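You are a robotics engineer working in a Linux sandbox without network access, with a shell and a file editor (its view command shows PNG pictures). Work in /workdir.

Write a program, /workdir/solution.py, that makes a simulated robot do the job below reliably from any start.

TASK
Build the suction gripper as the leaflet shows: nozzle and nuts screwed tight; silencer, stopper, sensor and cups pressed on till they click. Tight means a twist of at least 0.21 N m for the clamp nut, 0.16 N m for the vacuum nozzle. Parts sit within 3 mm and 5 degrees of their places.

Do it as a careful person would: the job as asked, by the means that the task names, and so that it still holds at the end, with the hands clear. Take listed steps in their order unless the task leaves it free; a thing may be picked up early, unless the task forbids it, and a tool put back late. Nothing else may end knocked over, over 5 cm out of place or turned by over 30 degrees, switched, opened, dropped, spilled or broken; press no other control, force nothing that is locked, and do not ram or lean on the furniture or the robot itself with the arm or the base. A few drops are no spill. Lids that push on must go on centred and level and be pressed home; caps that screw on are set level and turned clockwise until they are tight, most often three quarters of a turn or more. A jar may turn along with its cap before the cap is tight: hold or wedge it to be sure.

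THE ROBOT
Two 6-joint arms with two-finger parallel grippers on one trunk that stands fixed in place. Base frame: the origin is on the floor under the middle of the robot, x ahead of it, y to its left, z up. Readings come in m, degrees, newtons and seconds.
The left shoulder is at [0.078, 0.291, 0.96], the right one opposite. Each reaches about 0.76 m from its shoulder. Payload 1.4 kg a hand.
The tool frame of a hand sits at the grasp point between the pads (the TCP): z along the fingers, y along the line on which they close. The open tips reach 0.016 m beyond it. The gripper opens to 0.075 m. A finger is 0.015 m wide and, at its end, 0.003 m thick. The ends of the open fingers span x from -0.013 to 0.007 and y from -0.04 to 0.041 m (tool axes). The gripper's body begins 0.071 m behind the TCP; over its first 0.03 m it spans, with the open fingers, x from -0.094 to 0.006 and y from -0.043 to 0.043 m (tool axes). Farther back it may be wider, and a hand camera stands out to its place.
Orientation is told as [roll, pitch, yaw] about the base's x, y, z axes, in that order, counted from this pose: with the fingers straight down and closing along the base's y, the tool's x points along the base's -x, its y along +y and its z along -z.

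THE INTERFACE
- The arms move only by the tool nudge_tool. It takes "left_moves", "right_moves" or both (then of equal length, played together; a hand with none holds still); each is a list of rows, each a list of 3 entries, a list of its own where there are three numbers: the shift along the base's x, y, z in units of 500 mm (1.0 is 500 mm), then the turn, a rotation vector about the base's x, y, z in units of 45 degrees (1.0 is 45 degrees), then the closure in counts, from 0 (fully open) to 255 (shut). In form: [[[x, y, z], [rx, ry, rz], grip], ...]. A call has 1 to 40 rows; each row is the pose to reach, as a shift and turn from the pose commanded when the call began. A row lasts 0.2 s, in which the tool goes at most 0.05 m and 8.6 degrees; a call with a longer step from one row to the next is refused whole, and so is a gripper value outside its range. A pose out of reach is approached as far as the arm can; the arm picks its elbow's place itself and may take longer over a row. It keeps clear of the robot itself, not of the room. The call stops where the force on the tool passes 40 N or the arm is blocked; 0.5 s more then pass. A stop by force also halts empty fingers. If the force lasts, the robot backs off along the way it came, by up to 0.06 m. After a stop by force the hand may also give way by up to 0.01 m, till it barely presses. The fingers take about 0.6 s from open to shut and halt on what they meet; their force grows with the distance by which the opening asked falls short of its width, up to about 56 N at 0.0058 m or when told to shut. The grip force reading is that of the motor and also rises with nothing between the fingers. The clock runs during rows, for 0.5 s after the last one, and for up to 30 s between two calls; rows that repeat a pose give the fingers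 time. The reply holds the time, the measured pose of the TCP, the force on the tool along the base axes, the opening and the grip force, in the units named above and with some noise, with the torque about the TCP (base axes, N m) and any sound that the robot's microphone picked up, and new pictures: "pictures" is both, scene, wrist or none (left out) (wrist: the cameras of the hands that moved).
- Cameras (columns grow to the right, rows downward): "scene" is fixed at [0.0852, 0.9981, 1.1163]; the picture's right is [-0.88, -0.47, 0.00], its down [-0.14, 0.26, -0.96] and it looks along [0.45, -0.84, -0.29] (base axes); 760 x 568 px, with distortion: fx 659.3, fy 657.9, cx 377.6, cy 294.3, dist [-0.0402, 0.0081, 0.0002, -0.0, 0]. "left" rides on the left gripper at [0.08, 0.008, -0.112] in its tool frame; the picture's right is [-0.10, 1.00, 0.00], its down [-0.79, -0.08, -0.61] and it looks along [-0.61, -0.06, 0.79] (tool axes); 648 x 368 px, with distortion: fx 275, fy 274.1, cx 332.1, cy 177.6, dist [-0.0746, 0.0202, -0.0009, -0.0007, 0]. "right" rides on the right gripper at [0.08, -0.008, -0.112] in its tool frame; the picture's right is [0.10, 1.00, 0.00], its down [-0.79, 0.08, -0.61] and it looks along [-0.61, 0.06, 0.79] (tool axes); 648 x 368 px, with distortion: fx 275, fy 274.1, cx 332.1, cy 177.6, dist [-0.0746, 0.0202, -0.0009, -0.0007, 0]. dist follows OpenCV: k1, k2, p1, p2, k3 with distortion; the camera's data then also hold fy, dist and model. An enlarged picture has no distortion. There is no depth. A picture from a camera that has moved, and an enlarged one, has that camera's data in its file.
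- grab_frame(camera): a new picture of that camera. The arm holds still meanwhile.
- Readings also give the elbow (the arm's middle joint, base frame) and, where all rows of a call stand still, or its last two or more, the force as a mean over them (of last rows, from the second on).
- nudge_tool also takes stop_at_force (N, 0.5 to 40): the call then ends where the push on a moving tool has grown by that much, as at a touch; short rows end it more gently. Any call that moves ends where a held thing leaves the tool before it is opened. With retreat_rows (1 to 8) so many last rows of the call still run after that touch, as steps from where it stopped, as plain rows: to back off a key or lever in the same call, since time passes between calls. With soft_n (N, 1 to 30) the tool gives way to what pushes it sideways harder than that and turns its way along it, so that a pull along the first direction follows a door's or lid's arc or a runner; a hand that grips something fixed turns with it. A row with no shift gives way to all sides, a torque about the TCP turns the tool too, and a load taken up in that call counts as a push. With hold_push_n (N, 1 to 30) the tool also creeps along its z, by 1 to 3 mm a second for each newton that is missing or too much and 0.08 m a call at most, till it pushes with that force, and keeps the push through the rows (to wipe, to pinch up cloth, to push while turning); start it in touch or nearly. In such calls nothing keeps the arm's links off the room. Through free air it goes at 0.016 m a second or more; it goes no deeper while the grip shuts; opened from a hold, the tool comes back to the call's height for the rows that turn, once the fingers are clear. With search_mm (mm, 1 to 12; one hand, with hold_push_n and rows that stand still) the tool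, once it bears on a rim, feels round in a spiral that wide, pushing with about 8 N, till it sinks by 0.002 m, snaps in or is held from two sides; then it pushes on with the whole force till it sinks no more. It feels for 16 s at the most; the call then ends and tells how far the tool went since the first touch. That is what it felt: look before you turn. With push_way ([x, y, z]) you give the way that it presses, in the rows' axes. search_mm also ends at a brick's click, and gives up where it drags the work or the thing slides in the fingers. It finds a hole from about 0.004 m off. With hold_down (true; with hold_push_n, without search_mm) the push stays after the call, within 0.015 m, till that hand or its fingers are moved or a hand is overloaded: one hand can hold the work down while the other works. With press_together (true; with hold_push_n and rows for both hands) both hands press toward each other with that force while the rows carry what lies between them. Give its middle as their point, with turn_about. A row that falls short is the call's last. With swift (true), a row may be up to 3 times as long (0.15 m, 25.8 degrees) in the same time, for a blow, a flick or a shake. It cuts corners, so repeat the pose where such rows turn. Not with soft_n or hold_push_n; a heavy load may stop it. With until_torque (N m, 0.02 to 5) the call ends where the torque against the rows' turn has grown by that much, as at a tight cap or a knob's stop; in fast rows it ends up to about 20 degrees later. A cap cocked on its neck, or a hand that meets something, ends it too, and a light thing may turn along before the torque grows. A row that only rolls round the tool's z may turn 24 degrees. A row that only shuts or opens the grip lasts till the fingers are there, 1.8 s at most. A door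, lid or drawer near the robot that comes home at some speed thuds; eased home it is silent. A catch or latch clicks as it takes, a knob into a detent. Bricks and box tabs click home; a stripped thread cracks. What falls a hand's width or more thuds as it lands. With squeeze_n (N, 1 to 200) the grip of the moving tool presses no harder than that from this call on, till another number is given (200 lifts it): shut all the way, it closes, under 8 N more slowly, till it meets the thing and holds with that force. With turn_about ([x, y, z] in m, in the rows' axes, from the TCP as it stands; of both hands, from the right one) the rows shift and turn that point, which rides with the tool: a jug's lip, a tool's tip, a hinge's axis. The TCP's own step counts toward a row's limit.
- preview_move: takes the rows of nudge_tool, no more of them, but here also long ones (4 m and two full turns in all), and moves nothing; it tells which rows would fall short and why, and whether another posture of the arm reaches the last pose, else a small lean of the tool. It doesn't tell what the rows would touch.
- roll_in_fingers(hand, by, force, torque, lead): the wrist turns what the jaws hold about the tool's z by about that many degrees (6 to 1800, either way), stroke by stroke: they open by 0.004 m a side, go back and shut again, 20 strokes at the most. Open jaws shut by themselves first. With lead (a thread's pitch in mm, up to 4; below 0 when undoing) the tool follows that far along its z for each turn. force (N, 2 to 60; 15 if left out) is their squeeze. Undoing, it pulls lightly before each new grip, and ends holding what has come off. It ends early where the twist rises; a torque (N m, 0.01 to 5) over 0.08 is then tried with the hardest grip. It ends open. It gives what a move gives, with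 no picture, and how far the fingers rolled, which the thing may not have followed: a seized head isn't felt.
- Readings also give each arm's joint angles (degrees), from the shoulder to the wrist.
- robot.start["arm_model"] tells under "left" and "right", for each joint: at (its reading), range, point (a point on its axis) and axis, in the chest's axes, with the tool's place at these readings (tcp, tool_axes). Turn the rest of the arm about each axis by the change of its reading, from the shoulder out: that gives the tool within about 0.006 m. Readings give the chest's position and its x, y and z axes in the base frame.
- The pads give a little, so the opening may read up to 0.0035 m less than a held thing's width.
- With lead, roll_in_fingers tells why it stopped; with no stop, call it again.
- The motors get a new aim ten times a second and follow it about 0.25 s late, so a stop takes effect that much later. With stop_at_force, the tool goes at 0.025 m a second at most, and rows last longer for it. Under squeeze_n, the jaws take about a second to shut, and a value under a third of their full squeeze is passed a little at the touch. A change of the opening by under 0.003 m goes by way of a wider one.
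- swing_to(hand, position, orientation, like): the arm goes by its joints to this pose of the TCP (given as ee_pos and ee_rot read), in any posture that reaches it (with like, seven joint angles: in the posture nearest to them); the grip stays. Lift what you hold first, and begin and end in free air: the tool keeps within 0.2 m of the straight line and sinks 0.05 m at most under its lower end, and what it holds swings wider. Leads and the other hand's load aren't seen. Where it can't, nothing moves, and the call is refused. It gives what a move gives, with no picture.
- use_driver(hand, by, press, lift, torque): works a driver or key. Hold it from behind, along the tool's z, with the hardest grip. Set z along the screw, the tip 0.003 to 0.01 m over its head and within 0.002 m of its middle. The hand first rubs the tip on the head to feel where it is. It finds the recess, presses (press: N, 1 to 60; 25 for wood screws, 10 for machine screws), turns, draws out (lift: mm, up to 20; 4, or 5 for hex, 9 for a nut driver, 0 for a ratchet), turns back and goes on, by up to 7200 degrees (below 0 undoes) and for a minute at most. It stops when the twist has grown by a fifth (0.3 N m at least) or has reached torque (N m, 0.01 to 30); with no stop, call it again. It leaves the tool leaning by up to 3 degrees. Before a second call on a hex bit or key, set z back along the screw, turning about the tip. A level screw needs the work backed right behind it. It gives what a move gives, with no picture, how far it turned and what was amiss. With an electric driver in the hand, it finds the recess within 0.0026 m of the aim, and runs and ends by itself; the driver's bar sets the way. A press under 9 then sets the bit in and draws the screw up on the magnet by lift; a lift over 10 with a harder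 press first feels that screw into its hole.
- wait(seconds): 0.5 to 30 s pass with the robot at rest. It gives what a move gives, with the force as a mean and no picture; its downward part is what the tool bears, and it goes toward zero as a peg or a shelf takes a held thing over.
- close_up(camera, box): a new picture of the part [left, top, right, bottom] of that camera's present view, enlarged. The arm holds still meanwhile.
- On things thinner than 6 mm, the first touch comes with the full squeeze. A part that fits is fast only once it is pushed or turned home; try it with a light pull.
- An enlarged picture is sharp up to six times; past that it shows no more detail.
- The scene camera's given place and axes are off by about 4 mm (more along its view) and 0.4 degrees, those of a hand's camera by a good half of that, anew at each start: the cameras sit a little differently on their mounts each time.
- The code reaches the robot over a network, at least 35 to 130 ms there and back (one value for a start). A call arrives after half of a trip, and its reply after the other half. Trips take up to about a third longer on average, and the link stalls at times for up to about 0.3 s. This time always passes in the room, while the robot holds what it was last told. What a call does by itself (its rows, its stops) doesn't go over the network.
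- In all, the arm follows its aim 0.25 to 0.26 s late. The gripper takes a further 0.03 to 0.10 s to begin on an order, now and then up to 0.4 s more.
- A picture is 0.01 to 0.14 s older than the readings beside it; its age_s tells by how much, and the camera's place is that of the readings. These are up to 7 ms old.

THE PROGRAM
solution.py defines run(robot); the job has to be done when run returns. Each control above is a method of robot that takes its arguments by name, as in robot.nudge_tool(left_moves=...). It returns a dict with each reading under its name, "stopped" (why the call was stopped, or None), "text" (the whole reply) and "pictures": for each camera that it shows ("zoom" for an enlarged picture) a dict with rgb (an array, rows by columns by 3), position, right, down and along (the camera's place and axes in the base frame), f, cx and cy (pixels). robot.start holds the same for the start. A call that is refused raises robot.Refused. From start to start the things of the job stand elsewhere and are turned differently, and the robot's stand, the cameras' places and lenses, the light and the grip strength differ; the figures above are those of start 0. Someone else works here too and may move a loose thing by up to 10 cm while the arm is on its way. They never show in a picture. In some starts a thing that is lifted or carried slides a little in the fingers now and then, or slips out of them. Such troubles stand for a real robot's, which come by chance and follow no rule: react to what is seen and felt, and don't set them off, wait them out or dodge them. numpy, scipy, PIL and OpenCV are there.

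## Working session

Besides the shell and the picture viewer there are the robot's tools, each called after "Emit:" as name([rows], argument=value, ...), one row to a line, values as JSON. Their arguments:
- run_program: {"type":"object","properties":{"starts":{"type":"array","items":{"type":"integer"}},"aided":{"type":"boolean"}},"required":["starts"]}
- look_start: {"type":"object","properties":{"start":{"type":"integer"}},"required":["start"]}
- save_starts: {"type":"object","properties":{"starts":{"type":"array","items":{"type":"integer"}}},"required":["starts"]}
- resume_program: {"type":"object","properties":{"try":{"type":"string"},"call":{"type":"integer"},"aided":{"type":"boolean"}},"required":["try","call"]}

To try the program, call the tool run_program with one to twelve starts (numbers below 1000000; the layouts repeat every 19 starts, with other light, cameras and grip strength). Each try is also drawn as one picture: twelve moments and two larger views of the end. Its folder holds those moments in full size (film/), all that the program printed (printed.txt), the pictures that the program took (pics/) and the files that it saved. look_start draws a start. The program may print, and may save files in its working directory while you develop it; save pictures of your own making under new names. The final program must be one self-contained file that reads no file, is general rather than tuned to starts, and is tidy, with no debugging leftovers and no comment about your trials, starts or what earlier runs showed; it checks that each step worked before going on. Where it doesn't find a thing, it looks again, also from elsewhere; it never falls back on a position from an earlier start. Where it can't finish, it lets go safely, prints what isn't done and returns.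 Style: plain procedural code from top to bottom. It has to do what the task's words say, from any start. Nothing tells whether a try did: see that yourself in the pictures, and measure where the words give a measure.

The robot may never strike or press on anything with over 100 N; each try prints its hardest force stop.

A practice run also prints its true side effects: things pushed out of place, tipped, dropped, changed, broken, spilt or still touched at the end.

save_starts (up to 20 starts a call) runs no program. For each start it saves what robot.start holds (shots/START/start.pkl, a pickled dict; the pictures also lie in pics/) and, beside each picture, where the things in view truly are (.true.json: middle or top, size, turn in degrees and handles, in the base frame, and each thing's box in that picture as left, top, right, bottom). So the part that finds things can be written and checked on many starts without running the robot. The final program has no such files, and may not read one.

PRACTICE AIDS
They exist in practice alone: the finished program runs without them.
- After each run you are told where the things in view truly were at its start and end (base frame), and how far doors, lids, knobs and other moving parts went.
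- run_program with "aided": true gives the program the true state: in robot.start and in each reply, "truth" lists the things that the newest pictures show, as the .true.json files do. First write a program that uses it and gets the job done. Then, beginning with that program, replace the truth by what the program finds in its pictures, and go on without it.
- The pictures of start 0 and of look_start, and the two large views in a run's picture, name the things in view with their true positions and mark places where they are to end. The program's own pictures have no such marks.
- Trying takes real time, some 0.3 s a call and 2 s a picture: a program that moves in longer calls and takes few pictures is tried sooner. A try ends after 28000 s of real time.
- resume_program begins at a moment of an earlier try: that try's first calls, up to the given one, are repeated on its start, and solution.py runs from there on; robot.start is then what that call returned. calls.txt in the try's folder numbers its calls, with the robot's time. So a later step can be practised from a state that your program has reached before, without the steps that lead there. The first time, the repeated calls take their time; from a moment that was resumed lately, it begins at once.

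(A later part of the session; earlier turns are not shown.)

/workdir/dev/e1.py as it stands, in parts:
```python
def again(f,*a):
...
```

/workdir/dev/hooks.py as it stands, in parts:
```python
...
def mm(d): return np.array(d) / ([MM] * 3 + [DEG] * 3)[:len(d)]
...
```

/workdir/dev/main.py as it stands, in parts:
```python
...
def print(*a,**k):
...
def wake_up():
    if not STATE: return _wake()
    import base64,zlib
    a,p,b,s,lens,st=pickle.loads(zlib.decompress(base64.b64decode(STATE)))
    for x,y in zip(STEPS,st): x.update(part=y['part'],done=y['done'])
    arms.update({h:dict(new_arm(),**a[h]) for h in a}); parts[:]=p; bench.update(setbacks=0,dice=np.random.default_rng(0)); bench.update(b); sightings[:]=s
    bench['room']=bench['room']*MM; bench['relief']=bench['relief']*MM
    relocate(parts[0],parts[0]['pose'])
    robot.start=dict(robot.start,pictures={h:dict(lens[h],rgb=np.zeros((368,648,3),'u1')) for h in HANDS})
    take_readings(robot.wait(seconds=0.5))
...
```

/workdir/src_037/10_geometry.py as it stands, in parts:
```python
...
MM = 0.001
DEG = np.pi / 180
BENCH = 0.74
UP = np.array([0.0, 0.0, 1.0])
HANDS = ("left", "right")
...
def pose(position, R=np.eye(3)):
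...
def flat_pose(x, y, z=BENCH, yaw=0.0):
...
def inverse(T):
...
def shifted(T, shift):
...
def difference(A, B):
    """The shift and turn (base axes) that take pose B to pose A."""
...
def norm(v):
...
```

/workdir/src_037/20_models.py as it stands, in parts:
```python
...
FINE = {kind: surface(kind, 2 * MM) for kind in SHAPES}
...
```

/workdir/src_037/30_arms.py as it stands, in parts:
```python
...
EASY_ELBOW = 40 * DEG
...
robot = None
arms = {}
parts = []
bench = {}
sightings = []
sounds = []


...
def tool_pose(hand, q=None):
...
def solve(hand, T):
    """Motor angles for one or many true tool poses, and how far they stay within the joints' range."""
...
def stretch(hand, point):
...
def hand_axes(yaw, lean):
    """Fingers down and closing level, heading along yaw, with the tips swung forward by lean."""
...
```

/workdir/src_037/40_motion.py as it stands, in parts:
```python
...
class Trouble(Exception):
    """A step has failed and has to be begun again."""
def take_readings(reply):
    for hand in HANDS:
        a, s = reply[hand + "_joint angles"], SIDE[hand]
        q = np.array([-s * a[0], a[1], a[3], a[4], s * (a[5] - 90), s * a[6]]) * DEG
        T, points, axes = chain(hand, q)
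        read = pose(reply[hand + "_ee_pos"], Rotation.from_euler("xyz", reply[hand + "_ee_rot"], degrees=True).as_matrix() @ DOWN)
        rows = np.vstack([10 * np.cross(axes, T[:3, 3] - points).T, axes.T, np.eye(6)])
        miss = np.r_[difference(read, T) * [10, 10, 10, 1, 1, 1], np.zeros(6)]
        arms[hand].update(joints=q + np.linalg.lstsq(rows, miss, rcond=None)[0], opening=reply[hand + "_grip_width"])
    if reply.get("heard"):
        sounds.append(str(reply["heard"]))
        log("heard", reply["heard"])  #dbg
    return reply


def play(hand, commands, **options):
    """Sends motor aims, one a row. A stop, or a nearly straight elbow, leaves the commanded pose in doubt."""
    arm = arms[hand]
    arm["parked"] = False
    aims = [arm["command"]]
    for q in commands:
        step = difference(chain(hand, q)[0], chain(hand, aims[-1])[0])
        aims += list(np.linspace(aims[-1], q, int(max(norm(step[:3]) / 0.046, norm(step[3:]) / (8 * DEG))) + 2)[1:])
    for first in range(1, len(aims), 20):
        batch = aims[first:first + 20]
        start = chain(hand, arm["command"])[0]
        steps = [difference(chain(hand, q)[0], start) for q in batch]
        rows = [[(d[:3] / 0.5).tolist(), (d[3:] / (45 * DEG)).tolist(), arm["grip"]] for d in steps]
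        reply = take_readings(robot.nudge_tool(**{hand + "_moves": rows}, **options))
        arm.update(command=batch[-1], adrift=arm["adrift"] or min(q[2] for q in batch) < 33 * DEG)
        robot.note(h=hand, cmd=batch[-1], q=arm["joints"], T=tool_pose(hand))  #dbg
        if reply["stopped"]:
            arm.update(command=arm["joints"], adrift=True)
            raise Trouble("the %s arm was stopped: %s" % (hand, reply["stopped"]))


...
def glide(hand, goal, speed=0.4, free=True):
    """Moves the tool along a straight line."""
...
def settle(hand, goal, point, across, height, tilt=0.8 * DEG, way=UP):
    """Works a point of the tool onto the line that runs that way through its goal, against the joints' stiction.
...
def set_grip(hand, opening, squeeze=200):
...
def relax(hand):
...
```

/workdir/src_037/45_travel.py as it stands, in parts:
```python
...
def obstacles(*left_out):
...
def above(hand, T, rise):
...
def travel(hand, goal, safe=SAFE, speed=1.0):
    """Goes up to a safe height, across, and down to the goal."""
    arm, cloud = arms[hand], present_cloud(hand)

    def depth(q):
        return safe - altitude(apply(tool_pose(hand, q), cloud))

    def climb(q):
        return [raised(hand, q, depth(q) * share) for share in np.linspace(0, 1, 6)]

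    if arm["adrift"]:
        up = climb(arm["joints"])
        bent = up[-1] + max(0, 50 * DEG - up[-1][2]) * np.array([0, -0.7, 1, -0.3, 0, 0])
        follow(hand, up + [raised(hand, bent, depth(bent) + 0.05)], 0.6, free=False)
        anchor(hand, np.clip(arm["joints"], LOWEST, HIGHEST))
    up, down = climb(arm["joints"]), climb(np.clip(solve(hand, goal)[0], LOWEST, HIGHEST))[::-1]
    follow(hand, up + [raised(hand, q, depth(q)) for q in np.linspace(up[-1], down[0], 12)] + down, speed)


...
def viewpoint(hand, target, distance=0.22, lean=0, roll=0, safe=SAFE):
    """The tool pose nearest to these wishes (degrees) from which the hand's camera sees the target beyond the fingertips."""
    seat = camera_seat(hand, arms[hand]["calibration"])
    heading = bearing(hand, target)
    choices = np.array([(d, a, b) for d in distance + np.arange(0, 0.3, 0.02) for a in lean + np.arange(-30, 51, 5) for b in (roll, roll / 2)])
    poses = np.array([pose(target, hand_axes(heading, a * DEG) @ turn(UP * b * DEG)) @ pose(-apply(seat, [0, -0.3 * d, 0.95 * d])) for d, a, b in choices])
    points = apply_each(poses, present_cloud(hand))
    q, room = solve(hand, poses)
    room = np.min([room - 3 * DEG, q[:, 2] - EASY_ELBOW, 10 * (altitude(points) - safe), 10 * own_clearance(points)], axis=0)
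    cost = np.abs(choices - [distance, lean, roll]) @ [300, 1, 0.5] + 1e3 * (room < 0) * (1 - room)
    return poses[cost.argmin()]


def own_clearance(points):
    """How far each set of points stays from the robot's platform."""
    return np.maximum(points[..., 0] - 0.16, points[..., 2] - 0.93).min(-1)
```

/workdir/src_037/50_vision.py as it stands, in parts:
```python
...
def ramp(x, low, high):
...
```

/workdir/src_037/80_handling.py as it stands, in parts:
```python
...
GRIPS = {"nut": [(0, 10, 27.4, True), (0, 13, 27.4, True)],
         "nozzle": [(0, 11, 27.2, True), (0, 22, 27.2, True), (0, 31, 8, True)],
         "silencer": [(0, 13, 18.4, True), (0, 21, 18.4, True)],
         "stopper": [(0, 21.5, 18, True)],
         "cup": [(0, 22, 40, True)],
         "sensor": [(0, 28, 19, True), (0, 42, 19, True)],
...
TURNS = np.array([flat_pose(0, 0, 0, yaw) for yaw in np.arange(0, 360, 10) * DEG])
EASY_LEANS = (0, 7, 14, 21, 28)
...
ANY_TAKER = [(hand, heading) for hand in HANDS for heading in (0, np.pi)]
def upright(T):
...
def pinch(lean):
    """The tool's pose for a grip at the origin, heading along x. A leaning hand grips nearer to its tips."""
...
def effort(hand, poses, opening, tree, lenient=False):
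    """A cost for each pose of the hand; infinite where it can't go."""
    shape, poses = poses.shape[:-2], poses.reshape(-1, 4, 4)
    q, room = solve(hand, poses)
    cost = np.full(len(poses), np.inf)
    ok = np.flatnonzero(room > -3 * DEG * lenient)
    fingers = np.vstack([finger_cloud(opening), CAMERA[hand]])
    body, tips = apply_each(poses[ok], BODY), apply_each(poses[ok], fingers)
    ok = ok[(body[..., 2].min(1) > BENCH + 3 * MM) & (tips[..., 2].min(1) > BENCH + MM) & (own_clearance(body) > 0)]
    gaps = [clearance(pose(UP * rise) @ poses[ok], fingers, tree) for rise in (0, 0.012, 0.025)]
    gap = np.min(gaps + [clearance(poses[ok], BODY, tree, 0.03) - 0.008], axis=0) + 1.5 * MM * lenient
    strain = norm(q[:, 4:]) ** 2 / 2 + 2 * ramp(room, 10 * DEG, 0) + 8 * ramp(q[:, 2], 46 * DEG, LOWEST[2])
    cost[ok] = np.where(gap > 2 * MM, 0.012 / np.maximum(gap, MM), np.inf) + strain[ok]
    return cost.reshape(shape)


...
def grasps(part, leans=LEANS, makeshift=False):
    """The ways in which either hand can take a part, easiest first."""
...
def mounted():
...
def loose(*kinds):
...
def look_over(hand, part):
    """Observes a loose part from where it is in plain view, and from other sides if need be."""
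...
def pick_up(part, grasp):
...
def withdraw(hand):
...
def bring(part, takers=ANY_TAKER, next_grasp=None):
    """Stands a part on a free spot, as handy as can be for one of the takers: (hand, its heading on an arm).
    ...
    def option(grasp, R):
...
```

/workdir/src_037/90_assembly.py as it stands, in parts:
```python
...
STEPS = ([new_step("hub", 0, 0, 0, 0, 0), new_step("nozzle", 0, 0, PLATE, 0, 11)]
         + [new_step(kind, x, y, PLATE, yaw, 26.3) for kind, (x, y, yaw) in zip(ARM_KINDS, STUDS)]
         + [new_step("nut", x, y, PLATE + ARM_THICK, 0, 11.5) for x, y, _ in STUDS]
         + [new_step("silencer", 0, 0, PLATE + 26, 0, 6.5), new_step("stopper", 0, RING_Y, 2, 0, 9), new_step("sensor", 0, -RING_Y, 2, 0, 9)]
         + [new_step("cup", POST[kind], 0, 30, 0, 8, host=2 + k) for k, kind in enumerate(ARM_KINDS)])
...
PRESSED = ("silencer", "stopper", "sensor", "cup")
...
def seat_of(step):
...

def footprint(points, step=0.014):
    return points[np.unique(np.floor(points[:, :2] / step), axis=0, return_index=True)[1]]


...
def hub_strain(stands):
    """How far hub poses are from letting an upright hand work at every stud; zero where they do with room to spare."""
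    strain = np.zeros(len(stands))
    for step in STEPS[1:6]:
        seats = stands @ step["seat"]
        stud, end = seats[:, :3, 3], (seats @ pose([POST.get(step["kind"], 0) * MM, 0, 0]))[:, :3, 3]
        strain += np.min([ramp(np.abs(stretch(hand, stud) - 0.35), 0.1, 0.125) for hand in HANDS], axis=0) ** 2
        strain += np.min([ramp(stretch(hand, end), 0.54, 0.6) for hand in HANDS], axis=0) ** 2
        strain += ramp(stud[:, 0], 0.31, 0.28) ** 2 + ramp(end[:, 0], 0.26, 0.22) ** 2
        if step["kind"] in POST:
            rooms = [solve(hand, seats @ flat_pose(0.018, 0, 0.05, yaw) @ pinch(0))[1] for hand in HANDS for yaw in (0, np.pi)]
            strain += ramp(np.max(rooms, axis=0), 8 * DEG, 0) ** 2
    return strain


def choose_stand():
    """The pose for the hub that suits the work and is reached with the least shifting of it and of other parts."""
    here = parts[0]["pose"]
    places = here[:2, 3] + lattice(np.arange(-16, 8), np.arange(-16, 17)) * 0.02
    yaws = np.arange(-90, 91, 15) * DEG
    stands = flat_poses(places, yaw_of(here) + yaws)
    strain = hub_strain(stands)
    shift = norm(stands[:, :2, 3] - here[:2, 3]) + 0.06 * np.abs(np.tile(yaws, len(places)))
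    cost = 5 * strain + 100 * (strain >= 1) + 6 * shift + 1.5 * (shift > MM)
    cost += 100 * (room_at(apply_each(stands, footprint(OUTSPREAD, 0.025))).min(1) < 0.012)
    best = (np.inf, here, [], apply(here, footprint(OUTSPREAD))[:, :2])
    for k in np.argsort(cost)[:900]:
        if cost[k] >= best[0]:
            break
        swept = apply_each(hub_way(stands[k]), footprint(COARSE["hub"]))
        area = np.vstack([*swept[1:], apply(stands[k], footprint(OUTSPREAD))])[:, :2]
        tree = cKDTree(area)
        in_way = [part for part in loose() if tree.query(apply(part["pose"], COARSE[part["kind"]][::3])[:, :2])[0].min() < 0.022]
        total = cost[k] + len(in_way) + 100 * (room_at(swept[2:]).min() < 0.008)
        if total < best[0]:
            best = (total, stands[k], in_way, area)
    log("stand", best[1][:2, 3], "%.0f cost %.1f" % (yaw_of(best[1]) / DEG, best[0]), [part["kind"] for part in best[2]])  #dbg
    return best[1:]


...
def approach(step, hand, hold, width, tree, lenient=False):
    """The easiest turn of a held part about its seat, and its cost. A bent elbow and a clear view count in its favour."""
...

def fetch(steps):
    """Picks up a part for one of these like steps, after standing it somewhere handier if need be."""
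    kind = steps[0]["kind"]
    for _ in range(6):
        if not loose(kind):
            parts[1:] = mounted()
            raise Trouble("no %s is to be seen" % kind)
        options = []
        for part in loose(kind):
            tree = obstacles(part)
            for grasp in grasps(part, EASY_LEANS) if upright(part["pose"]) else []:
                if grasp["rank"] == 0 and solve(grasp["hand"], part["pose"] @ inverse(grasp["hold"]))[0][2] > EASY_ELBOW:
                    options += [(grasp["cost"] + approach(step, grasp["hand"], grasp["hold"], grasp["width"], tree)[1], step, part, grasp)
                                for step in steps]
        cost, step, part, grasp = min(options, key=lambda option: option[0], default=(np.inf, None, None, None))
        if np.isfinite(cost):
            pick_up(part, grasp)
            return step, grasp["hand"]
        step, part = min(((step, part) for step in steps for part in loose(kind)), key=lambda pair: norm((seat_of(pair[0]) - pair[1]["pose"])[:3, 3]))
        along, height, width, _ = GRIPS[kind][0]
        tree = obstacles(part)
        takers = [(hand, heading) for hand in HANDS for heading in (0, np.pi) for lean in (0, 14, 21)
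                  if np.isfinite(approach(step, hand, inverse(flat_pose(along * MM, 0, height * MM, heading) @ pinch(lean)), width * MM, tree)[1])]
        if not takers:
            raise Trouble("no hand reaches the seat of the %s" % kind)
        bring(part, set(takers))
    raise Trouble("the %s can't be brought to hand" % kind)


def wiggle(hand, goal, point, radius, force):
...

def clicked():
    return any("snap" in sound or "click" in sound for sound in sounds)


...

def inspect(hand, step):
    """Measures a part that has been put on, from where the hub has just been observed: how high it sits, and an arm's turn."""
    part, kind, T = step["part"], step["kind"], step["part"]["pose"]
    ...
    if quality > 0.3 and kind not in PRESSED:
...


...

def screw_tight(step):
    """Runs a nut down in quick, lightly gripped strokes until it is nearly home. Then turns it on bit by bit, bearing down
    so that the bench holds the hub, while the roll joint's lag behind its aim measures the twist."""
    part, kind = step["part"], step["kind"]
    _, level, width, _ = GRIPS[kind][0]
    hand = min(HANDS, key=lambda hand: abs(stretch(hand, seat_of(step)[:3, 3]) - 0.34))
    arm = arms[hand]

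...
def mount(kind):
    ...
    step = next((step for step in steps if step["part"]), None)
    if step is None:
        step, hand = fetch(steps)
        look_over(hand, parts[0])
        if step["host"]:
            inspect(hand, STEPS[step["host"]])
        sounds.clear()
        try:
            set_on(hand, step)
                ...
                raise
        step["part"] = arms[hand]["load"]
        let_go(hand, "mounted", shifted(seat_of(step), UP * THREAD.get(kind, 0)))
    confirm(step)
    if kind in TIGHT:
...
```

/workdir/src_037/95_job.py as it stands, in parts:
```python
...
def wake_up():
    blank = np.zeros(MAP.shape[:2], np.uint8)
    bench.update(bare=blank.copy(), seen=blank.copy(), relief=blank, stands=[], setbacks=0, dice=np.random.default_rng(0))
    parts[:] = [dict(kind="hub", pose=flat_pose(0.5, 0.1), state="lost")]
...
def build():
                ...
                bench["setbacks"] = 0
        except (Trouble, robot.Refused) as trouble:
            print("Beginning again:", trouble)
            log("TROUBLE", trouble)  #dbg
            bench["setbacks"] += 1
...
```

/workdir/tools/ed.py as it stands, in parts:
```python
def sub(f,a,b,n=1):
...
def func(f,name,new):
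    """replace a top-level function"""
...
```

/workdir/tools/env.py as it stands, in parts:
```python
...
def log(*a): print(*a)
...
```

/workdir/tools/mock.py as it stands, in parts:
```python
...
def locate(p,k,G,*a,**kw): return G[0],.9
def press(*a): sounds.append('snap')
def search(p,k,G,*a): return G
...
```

View /tmp/m.png

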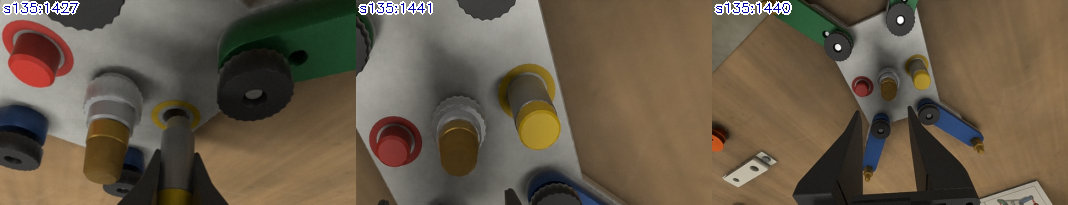

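```bash
cd /workdir && cat > /tmp/e.py <<'E'
exec(open('tools/ed.py').read())
sub('30','sounds = []\n','')
sub('40','''    if reply.get("heard"):
        sounds.append(str(reply["heard"]))
        log("heard", reply["heard"])  #dbg
''','''    heard = str(reply.get("heard", ""))
    bench["clicks"] += heard.count("snap") + heard.count("click") - heard.count("pop")
    if heard: log("heard", heard)  #dbg
''')
sub('40','''        if reply["stopped"]:
            arm.update(command=arm["joints"], adrift=True)
            raise Trouble("the %s arm was stopped: %s" % (hand, reply["stopped"]))
''','''        if reply["stopped"] or "would meet the robot" in reply["text"]:
            arm.update(command=arm["joints"], adrift=True)
            raise Trouble("the %s arm was stopped: %s" % (hand, reply["stopped"] or "too near the robot itself"))
''')
sub('45','bent = up[-1] + max(0, 50 * DEG - up[-1][2]) *','bent = up[-1] + (np.clip(up[-1][2], 50 * DEG, 115 * DEG) - up[-1][2]) *')
func('45','own_clearance','''def own_clearance(points):
    """How far each set of points stays from the robot's platform and from the shoulders on it."""
    return np.minimum(np.maximum(points[..., 0] - 0.176, points[..., 2] - 0.93), points[..., 0] - 0.135).min(-1)
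''')
sub('80','''(tips[..., 2].min(1) > BENCH + MM) & (own_clearance(body) > 0)]''','''(tips[..., 2].min(1) > BENCH + MM) & (own_clearance(np.hstack([body, tips])) > 0)]''')
sub('90','ramp(end[:, 0], 0.26, 0.22)','ramp(end[:, 0], 0.275, 0.24)')
func('90','fetch','''def fetch(steps):
    """Picks up a part for one of these like steps, after standing it somewhere handier if that makes the step much easier."""
    kind = steps[0]["kind"]
    along, height, width, _ = np.array(GRIPS[kind][0]) * MM
    for attempt in range(6):
        if not loose(kind):
            parts[1:] = mounted()
            raise Trouble("no %s is to be seen" % kind)
        options = []
        for part in loose(kind):
            tree = obstacles(part)
            for grasp in grasps(part, EASY_LEANS) if upright(part["pose"]) else []:
                if grasp["rank"] == 0 and solve(grasp["hand"], part["pose"] @ inverse(grasp["hold"]))[0][2] > EASY_ELBOW:
                    options += [(grasp["cost"] + approach(step, grasp["hand"], grasp["hold"], width, tree)[1], step, part, grasp) for step in steps]
        cost, step, part, grasp = min(options, key=lambda option: option[0], default=(np.inf, None, None, None))
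        target, nearest = min(((a, b) for a in steps for b in loose(kind)), key=lambda pair: norm((seat_of(pair[0]) - pair[1]["pose"])[:3, 3]))
        tree = obstacles(nearest)
        takers = {(hand, heading): min(approach(target, hand, inverse(flat_pose(along, 0, height, heading) @ pinch(lean)), width, tree)[1] + lean / 10
                                       for lean in (0, 14, 21)) for hand, heading in ANY_TAKER}
        least = min(takers.values())
        log("fetch %s %.1f %.1f" % (kind, cost, least))  #dbg
        if cost < least + 4 + 4 * attempt:
            pick_up(part, grasp)
            return step, grasp["hand"]
        if np.isinf(least):
            raise Trouble("no hand reaches the seat of the %s" % kind)
        bring(nearest, [taker for taker in takers if takers[taker] < least + 2])
    raise Trouble("the %s can't be brought to hand" % kind)
''')
func('90','clicked','''def clicked():
    return bench["clicks"] > 0
''')
sub('90','''def inspect(hand, step):''','''def press_again(step):
    """Pushes on top of a mounted part with shut fingers, until no click is owing."""
    hand, tip = handiest(step), np.array([2, 0, 15.5]) * MM
    set_grip(hand, MM)
    look_over(hand, parts[0])
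    top = seat_of(step) @ pose(UP * FINE[step["kind"]][:, 2].max())
    poses = np.concatenate([top @ TURNS @ pose([0, 0, 0], hand_axes(0, lean * DEG)) @ pose(-tip) for lean in (0, 10, 20)])
    goal = poses[np.argmin(effort(hand, poses, MM, obstacles(step["part"])) + np.repeat([0, 1, 2], len(TURNS)))]
    travel(hand, above(hand, goal, 0.025))
    glide(hand, shifted(goal, UP * 0.008), 0.25)
    settle(hand, shifted(goal, UP * 0.008), tip, MM, 2 * MM)
    glide(hand, shifted(goal, UP * -0.002), 0.15, free=False)
    for force in (4, 8, 11, 14, 17):
        if bench["clicks"] < 0:
            press(hand, goal, tip, [force - 2, force, force])
            log("  repress", step["kind"], force, mm(difference(tool_pose(hand), goal)))  #dbg
    relax(hand)
    withdraw(hand)


def secure():
    """A pop tells that a part has come unlatched, but not which. So they are pressed in turn, until it clicks again."""
    for step in STEPS[::-1]:
        if bench["clicks"] < 0 and step["part"] and step["kind"] in PRESSED:
            press_again(step)
    bench["clicks"] = 0


def inspect(hand, step):''')
sub('90','''    hand = min(HANDS, key=lambda hand: abs(stretch(hand, seat_of(step)[:3, 3]) - 0.34))
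''','''    hand = handiest(step)
''')
sub('90','''def footprint(''','''def handiest(step):
    return min(HANDS, key=lambda hand: abs(stretch(hand, seat_of(step)[:3, 3]) - 0.34))


def footprint(''')
sub('90','''    if step is None:
        step, hand = fetch(steps)''','''    if step is None:
        secure()
        step, hand = fetch(steps)''')
sub('90','        sounds.clear()\n','')
sub('90','''        step["part"] = arms[hand]["load"]
''','''        step["part"] = arms[hand]["load"]
        bench["clicks"] -= kind in PRESSED
''')
sub('90','''        screw_tight(step)
    step["done"] = True''','''        screw_tight(step)
    secure()
    step["done"] = True''')
sub('95','setbacks=0, dice','clicks=0, setbacks=0, dice')
E
python3 /tmp/e.py; sed -i 's/bench.update(setbacks=0,/bench.update(clicks=0,setbacks=0,/' dev/main.py
sed -i "s/def press(\*a): sounds.append('snap')/def press(*a): bench['clicks']+=1\nbench.update(clicks=0,setbacks=0,dice=np.random.default_rng(0))\ndef sound_height(*a): return False\ndef identify(k,p): return [q for q in parts if q['state']=='lost'][0]['pose'],.9/" tools/mock.py; sed -n '31,60p' tools/mock.py | cut -c1-160; grep -n "take_readings" src/*.py | cut -c1-120; python3 - <<'E'
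exec(open('/workdir/tools/env.py').read())
import glob,collections
c=collections.Counter()
for d in glob.glob('runs/037_*'):
    for l in load_log(d[5:]):
        if 'heard' in l[2].get('text',''): c[l[0],str(l[2].get('heard'))]+=1
        if 'would meet' in l[2].get('text',''): c[d,l[2]['text'].split('would meet')[1][:18]]+=1
print(c)
E
```

```text
t0=time.time()
def log(*a):
    if not str(a[0]).startswith(' '): print('%3.0f'%(time.time()-t0),*a)
exec(os.environ.get('PRE',''))
build(); print(open_steps()); map_image().save('/tmp/m.png')
src/40_motion.py:9:def take_readings(reply):
src/40_motion.py:37:        reply = take_readings(robot.nudge_tool(**{hand + "_moves": rows}, **options))
src/40_motion.py:48:    take_readings(robot.swing_to(hand=hand, position=T[:3, 3].tolist(),
src/95_job.py:17:    take_readings(robot.start)
Counter({('runs/037_start131', " the robot's body;"): 189, ('nudge_tool', 'snap'): 82, ('runs/037_start136', " the robot's body;"): 13, ('nudge_tool', 'pop'): 2})
```

```bash
cd /workdir && cat > tools/mockall.sh <<'E'
m(){ timeout 280 python3 tools/mock.py $1 survey > /tmp/mock_$1.txt 2>&1; echo "$1 brings $(grep -c ' bring' /tmp/mock_$1.txt) real $(grep -c ' bring' runs/$1/trace.txt) troubles $(grep -c TROUBLE /tmp/mock_$1.txt) worst-least $(grep fetch /tmp/mock_$1.txt | sort -g -k5 | tail -1 | cut -c11-) $(tail -1 /tmp/mock_$1.txt | cut -c1-60)"; }
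export -f m; export OMP_NUM_THREADS=1 OPENBLAS_NUM_THREADS=1
printf '%s\n' "$@" | xargs -P2 -I{} bash -c 'm {}'
E
bash tools/mockall.sh $(ls runs | grep ^037) 032_start{66,77,82,87,126,127} 027_start67
```

```text
037_start128 brings 3 real 2 troubles 0 worst-least short 3.8 3.9 []
037_start129 brings 5 real 2 troubles 0 worst-least long 4.7 4.0 []
037_start131 brings 1 real 7 troubles 0 worst-least cup 2.7 2.0 []
037_start130 brings 8 real 8 troubles 0 worst-least short 4.6 3.2 []
037_start132 brings 6 real 5 troubles 0 worst-least short 4.0 3.3 []
037_start133 brings 8 real 7 troubles 0 worst-least long 4.3 2.8 []
037_start135 brings 6 real 6 troubles 0 worst-least long 4.8 3.9 []
037_start136 brings 3 real 3 troubles 0 worst-least short 5.9 3.3 []
037_start137 brings 9 real 8 troubles 0 worst-least short 5.0 3.1 []
037_start138 brings 7 real 8 troubles 0 worst-least short 5.4 3.4 []
037_start140 brings 9 real 9 troubles 0 worst-least long 3.9 3.3 []
037_start141 brings 2 real 1 troubles 0 worst-least short 5.3 3.4 []
032_start66 brings 7 real 7 troubles 0 worst-least short 4.1 2.6 []
032_start77 brings 7 real 5 troubles 0 worst-least long 4.3 3.1 []
032_start82 brings 2 real 1 troubles 0 worst-least short 6.1 3.2 []
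032_start87 brings 7 real 6 troubles 0 worst-least short 4.7 3.8 []
032_start126 brings 9 real 8 troubles 0 worst-least long 4.3 3.1 []
Still running in the background as job /tmp/bash_jobs.1000/3a3097b999c6 (pid 9323).
```

```bash
cd /workdir; tail -3 /tmp/bash_jobs.1000/3a3097b999c6/stdout; cat /tmp/bash_jobs.1000/3a3097b999c6/rc; grep -c "secure\|press_again" src/90_assembly.py; grep -n "checkpoint 1[1-3]" runs/037_start135/trace.txt; cat /tmp/mock_03*.txt | grep "fetch" | awk '{d=$4-$5; if ($4!="inf" && d>=4) print $3,$4,$5}' | sort | tr '\n' ';'
```

```text
032_start126 brings 9 real 8 troubles 0 worst-least long 4.3 3.1 []
027_start67 brings 9 real 9 troubles 0 worst-least long 4.7 3.7 []
032_start127 brings 15 real 17 troubles 0 worst-least short 4.4 3.2 []
0
5
478:1307 2646s == checkpoint 11
506:1348 2723s == checkpoint 12
534:1404 2818s == checkpoint 12
556:1442 2892s == checkpoint 13
cup 4.9 0.6;cup 7.1 2.0;long 6.7 2.3;nozzle 6.4 1.8;nut 18.3 2.2;nut 6.6 2.2;sensor 5.3 0.9;sensor 8.8 1.5;sensor 9.9 1.7;silencer 7.6 1.4;stopper 6.1 1.7;
```

```bash
cd /workdir && cat > dev/pop.py <<'E'
_wake3=wake_up
def wake_up():
    bench['clicks']=0; _wake3(); bench['clicks']=-2
E
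python3 tools/build.py runs/037_start135/state_13.pkl stop=14 dev/pop.py
```

```text
(no output)
```

Emit:
resume_program(try="037_start135", call=1442)

```text
start 135: the program ran to its end; ended at 3094 s after 108 calls; force stops 0; side effects: none; picture: runs/039_start135/film.png
truly, at the start (base frame, m): hub plate middle [0.555, 0.071, 0.759], turned 166.0 degrees; long arm middle [0.508, 0.214, 0.76], turned -1.0 degrees; long arm middle [0.547, 0.409, 0.76], turned 97.0 degrees; short arm middle [0.665, 0.3, 0.76], turned 85.0 degrees; short arm middle [0.561, 0.276, 0.76], turned -25.0 degrees; clamp nut middle [0.42, 0.27, 0.747], turned -26.0 degrees; suction cup middle [0.657, -0.086, 0.753], turned -92.0 degrees; clamp nut middle [0.443, 0.329, 0.747], turned -67.0 degrees; suction cup middle [0.679, -0.204, 0.753], turned -135.0 degrees; clamp nut middle [0.395, 0.061, 0.747], turned 101.0 degrees; suction cup middle [0.34, -0.176, 0.753], turned 169.0 degrees; clamp nut middle [0.505, -0.088, 0.747], turned -75.0 degrees; suction cup middle [0.492, -0.359, 0.753], turned 85.0 degrees; vacuum nozzle middle [0.383, -0.048, 0.757], turned -162.0 degrees; silencer middle [0.507, -0.292, 0.752], turned 167.0 degrees; sheet sensor middle [0.483, -0.204, 0.769], turned 128.0 degrees
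truly, at the end (base frame, m): hub plate middle [0.419, 0.122, 0.759], turned 167.0 degrees; long arm middle [0.521, 0.16, 0.772], turned 22.0 degrees; long arm middle [0.492, 0.041, 0.772], turned -49.0 degrees; short arm middle [0.318, 0.092, 0.772], turned -158.0 degrees; short arm middle [0.343, 0.194, 0.772], turned 132.0 degrees; clamp nut middle [0.477, 0.143, 0.773], turned -25.0 degrees; suction cup middle [0.657, -0.086, 0.753], turned -92.0 degrees; clamp nut middle [0.461, 0.077, 0.773], turned -143.0 degrees; suction cup middle [0.679, -0.204, 0.753], turned -135.0 degrees; clamp nut middle [0.364, 0.17, 0.773], turned 65.0 degrees; suction cup middle [0.34, -0.176, 0.753], turned 169.0 degrees; clamp nut middle [0.348, 0.104, 0.773], turned -107.0 degrees; suction cup middle [0.288, 0.08, 0.795], turned 128.0 degrees; vacuum nozzle middle [0.413, 0.123, 0.769], turned -115.0 degrees; silencer middle [0.413, 0.123, 0.791], turned -137.0 degrees; sheet sensor middle [0.421, 0.159, 0.771], turned 135.0 degrees
troubles 0
```

```bash
cd /workdir && d=$(ls -d runs/039*); grep -v "sounded\|  at " $d/trace.txt | cut -c1-120 | head -40
```

```text
1 2893s stand [0.41 0.14] 168 cost 1.6 []
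1 2893s pick hub [0.41 0.12 0.74] {'hand': 'left', 'lean': None, 'rank': None} -19.8
4 2899s   seen assembly 0.78 [-0.22 -1.61  0.23 -0.01  0.08 -0.2 ]
6 2908s   seen assembly 0.79 [-0.11  0.23 -0.36  0.    0.14  0.04]
9 2915s   width 26.2 [ 0.48  0.27  0.03  0.14 -0.08 -0.02]
17 2930s   seen assembly 0.80 [-0.71 -1.41 -0.03  0.04  0.08 -0.58]
17 2930s   slid 11 [ 0.64 -9.04 -0.03  0.    0.   -1.03]
17 2930s stand [0.41 0.13] 167 cost 0.3 []
18 2935s == checkpoint 13
21 2938s   seen assembly 0.80 [ 0.17 -0.76  0.14 -0.02  0.03 -0.03]
26 2952s heard snap
27 2953s   repress sensor 4 [-0.97  0.3   0.64  0.24  0.34 -0.03]
28 2954s   repress sensor 8 [-0.97  0.77 -0.06  0.31  0.34 -0.01]
29 2955s   repress sensor 11 [-1.06  0.49 -0.43  0.31  0.36 -0.03]
30 2957s   repress sensor 14 [-1.03  0.48 -0.77  0.31  0.36 -0.03]
31 2958s   repress sensor 17 [-1.05  0.55 -1.14  0.24  0.42 -0.01]
37 2966s   seen assembly 0.81 [ 0.39  0.36 -0.04 -0.03  0.03  0.11]
40 2977s heard snap
43 2983s fetch cup 1.4 2.9
43 2983s pick cup [ 0.49 -0.36  0.74] {'hand': 'right', 'lean': 0, 'rank': 0} 0.6
47 2992s   seen cup 0.95 [-0.38  0.94  0.8   0.04 -0.    2.96]
49 2996s   seen cup 0.80 [-0.23  0.17 -0.27 -0.13  0.    0.17]
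54 3004s   width 38.4 [ 0.37 -1.21 -0.39  0.43 -0.04 -0.25]
57 3010s   seen assembly 0.69 [-0.09 -0.02 -0.48  0.1   0.1   0.24]
58 3010s   inspect short 0.64 [-0.05  0.12 -0.02 -0.    0.   -0.15]
59 3010s   in hand 0.77 [-0.99  0.05  0.21 -0.26 -1.87 -0.03]
62 3019s   in hand 0.82 [ 0.82 -0.26 -0.4   0.73  1.91  0.03]
63 3019s   aim 0.61 [-0.42  1.26 -0.11  0.03 -0.02 -0.07]
69 3027s   aim 0.60 [ 0.31  0.57 -0.12  0.03 -0.02  0.03]
78 3041s   from [0. 0. 0.]
83 3051s   in hand 0.80 [ 0.29 -0.09 -0.27  0.12  0.21  0.  ]
84 3051s   aim 0.57 [-0.07  0.08 -0.12  0.01 -0.03 -0.02]
93 3063s   aim 0.59 [ 0.17  0.08 -0.12  0.02 -0.02 -0.02]
94 3065s   from [-0.6  -0.49  1.3 ]
97 3071s   press 4 [-0.08 -0.55  0.12  0.02  0.02 -0.1 ]
98 3072s heard snap
98 3072s   press 8 [-0.2  -0.49 -1.39 -0.08  0.   -0.03]
106 3089s   seen assembly 0.81 [-0.13 -1.55  0.96 -0.02  0.05 -0.23]
107 3089s   inspect cup 0.82 [-0.21 -0.33  0.22  0.01 -0.01 -0.  ]
108 3094s == checkpoint 14
```

```bash
cd /workdir && cat > /tmp/e.py <<'E'
exec(open('tools/ed.py').read())
sub('90','''    """The pose for the hub that suits the work and is reached with the least shifting of it and of other parts."""''',
'''    """The pose for the hub that suits the work and is reached with the least shifting of it and of other parts.
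    Once it has to be taken by the nozzle, it is seldom moved, and turned only the way that tightens."""''')
sub('90','yaws = np.arange(-90, 91, 15) * DEG','yaws = np.arange(-90, 1 if mounted() else 91, 15) * DEG')
sub('90','6 * shift + 1.5 * (shift > MM)','6 * shift + (4 if mounted() and bench["setbacks"] < 3 else 1.5) * (shift > MM)')
sub('95','''        except (Trouble, robot.Refused) as trouble:
            print("Beginning again:", trouble)
            log("TROUBLE", trouble)  #dbg''','''        except (Trouble, robot.Refused, ValueError, IndexError, cv2.error) as trouble:
            print("Beginning again:", trouble)
            log("TROUBLE", trouble if isinstance(trouble, (Trouble, robot.Refused)) else traceback.format_exc())  #dbg''')
E
python3 /tmp/e.py; python3 tools/build.py; cp -r src src_040
```

```text
(no output)
```

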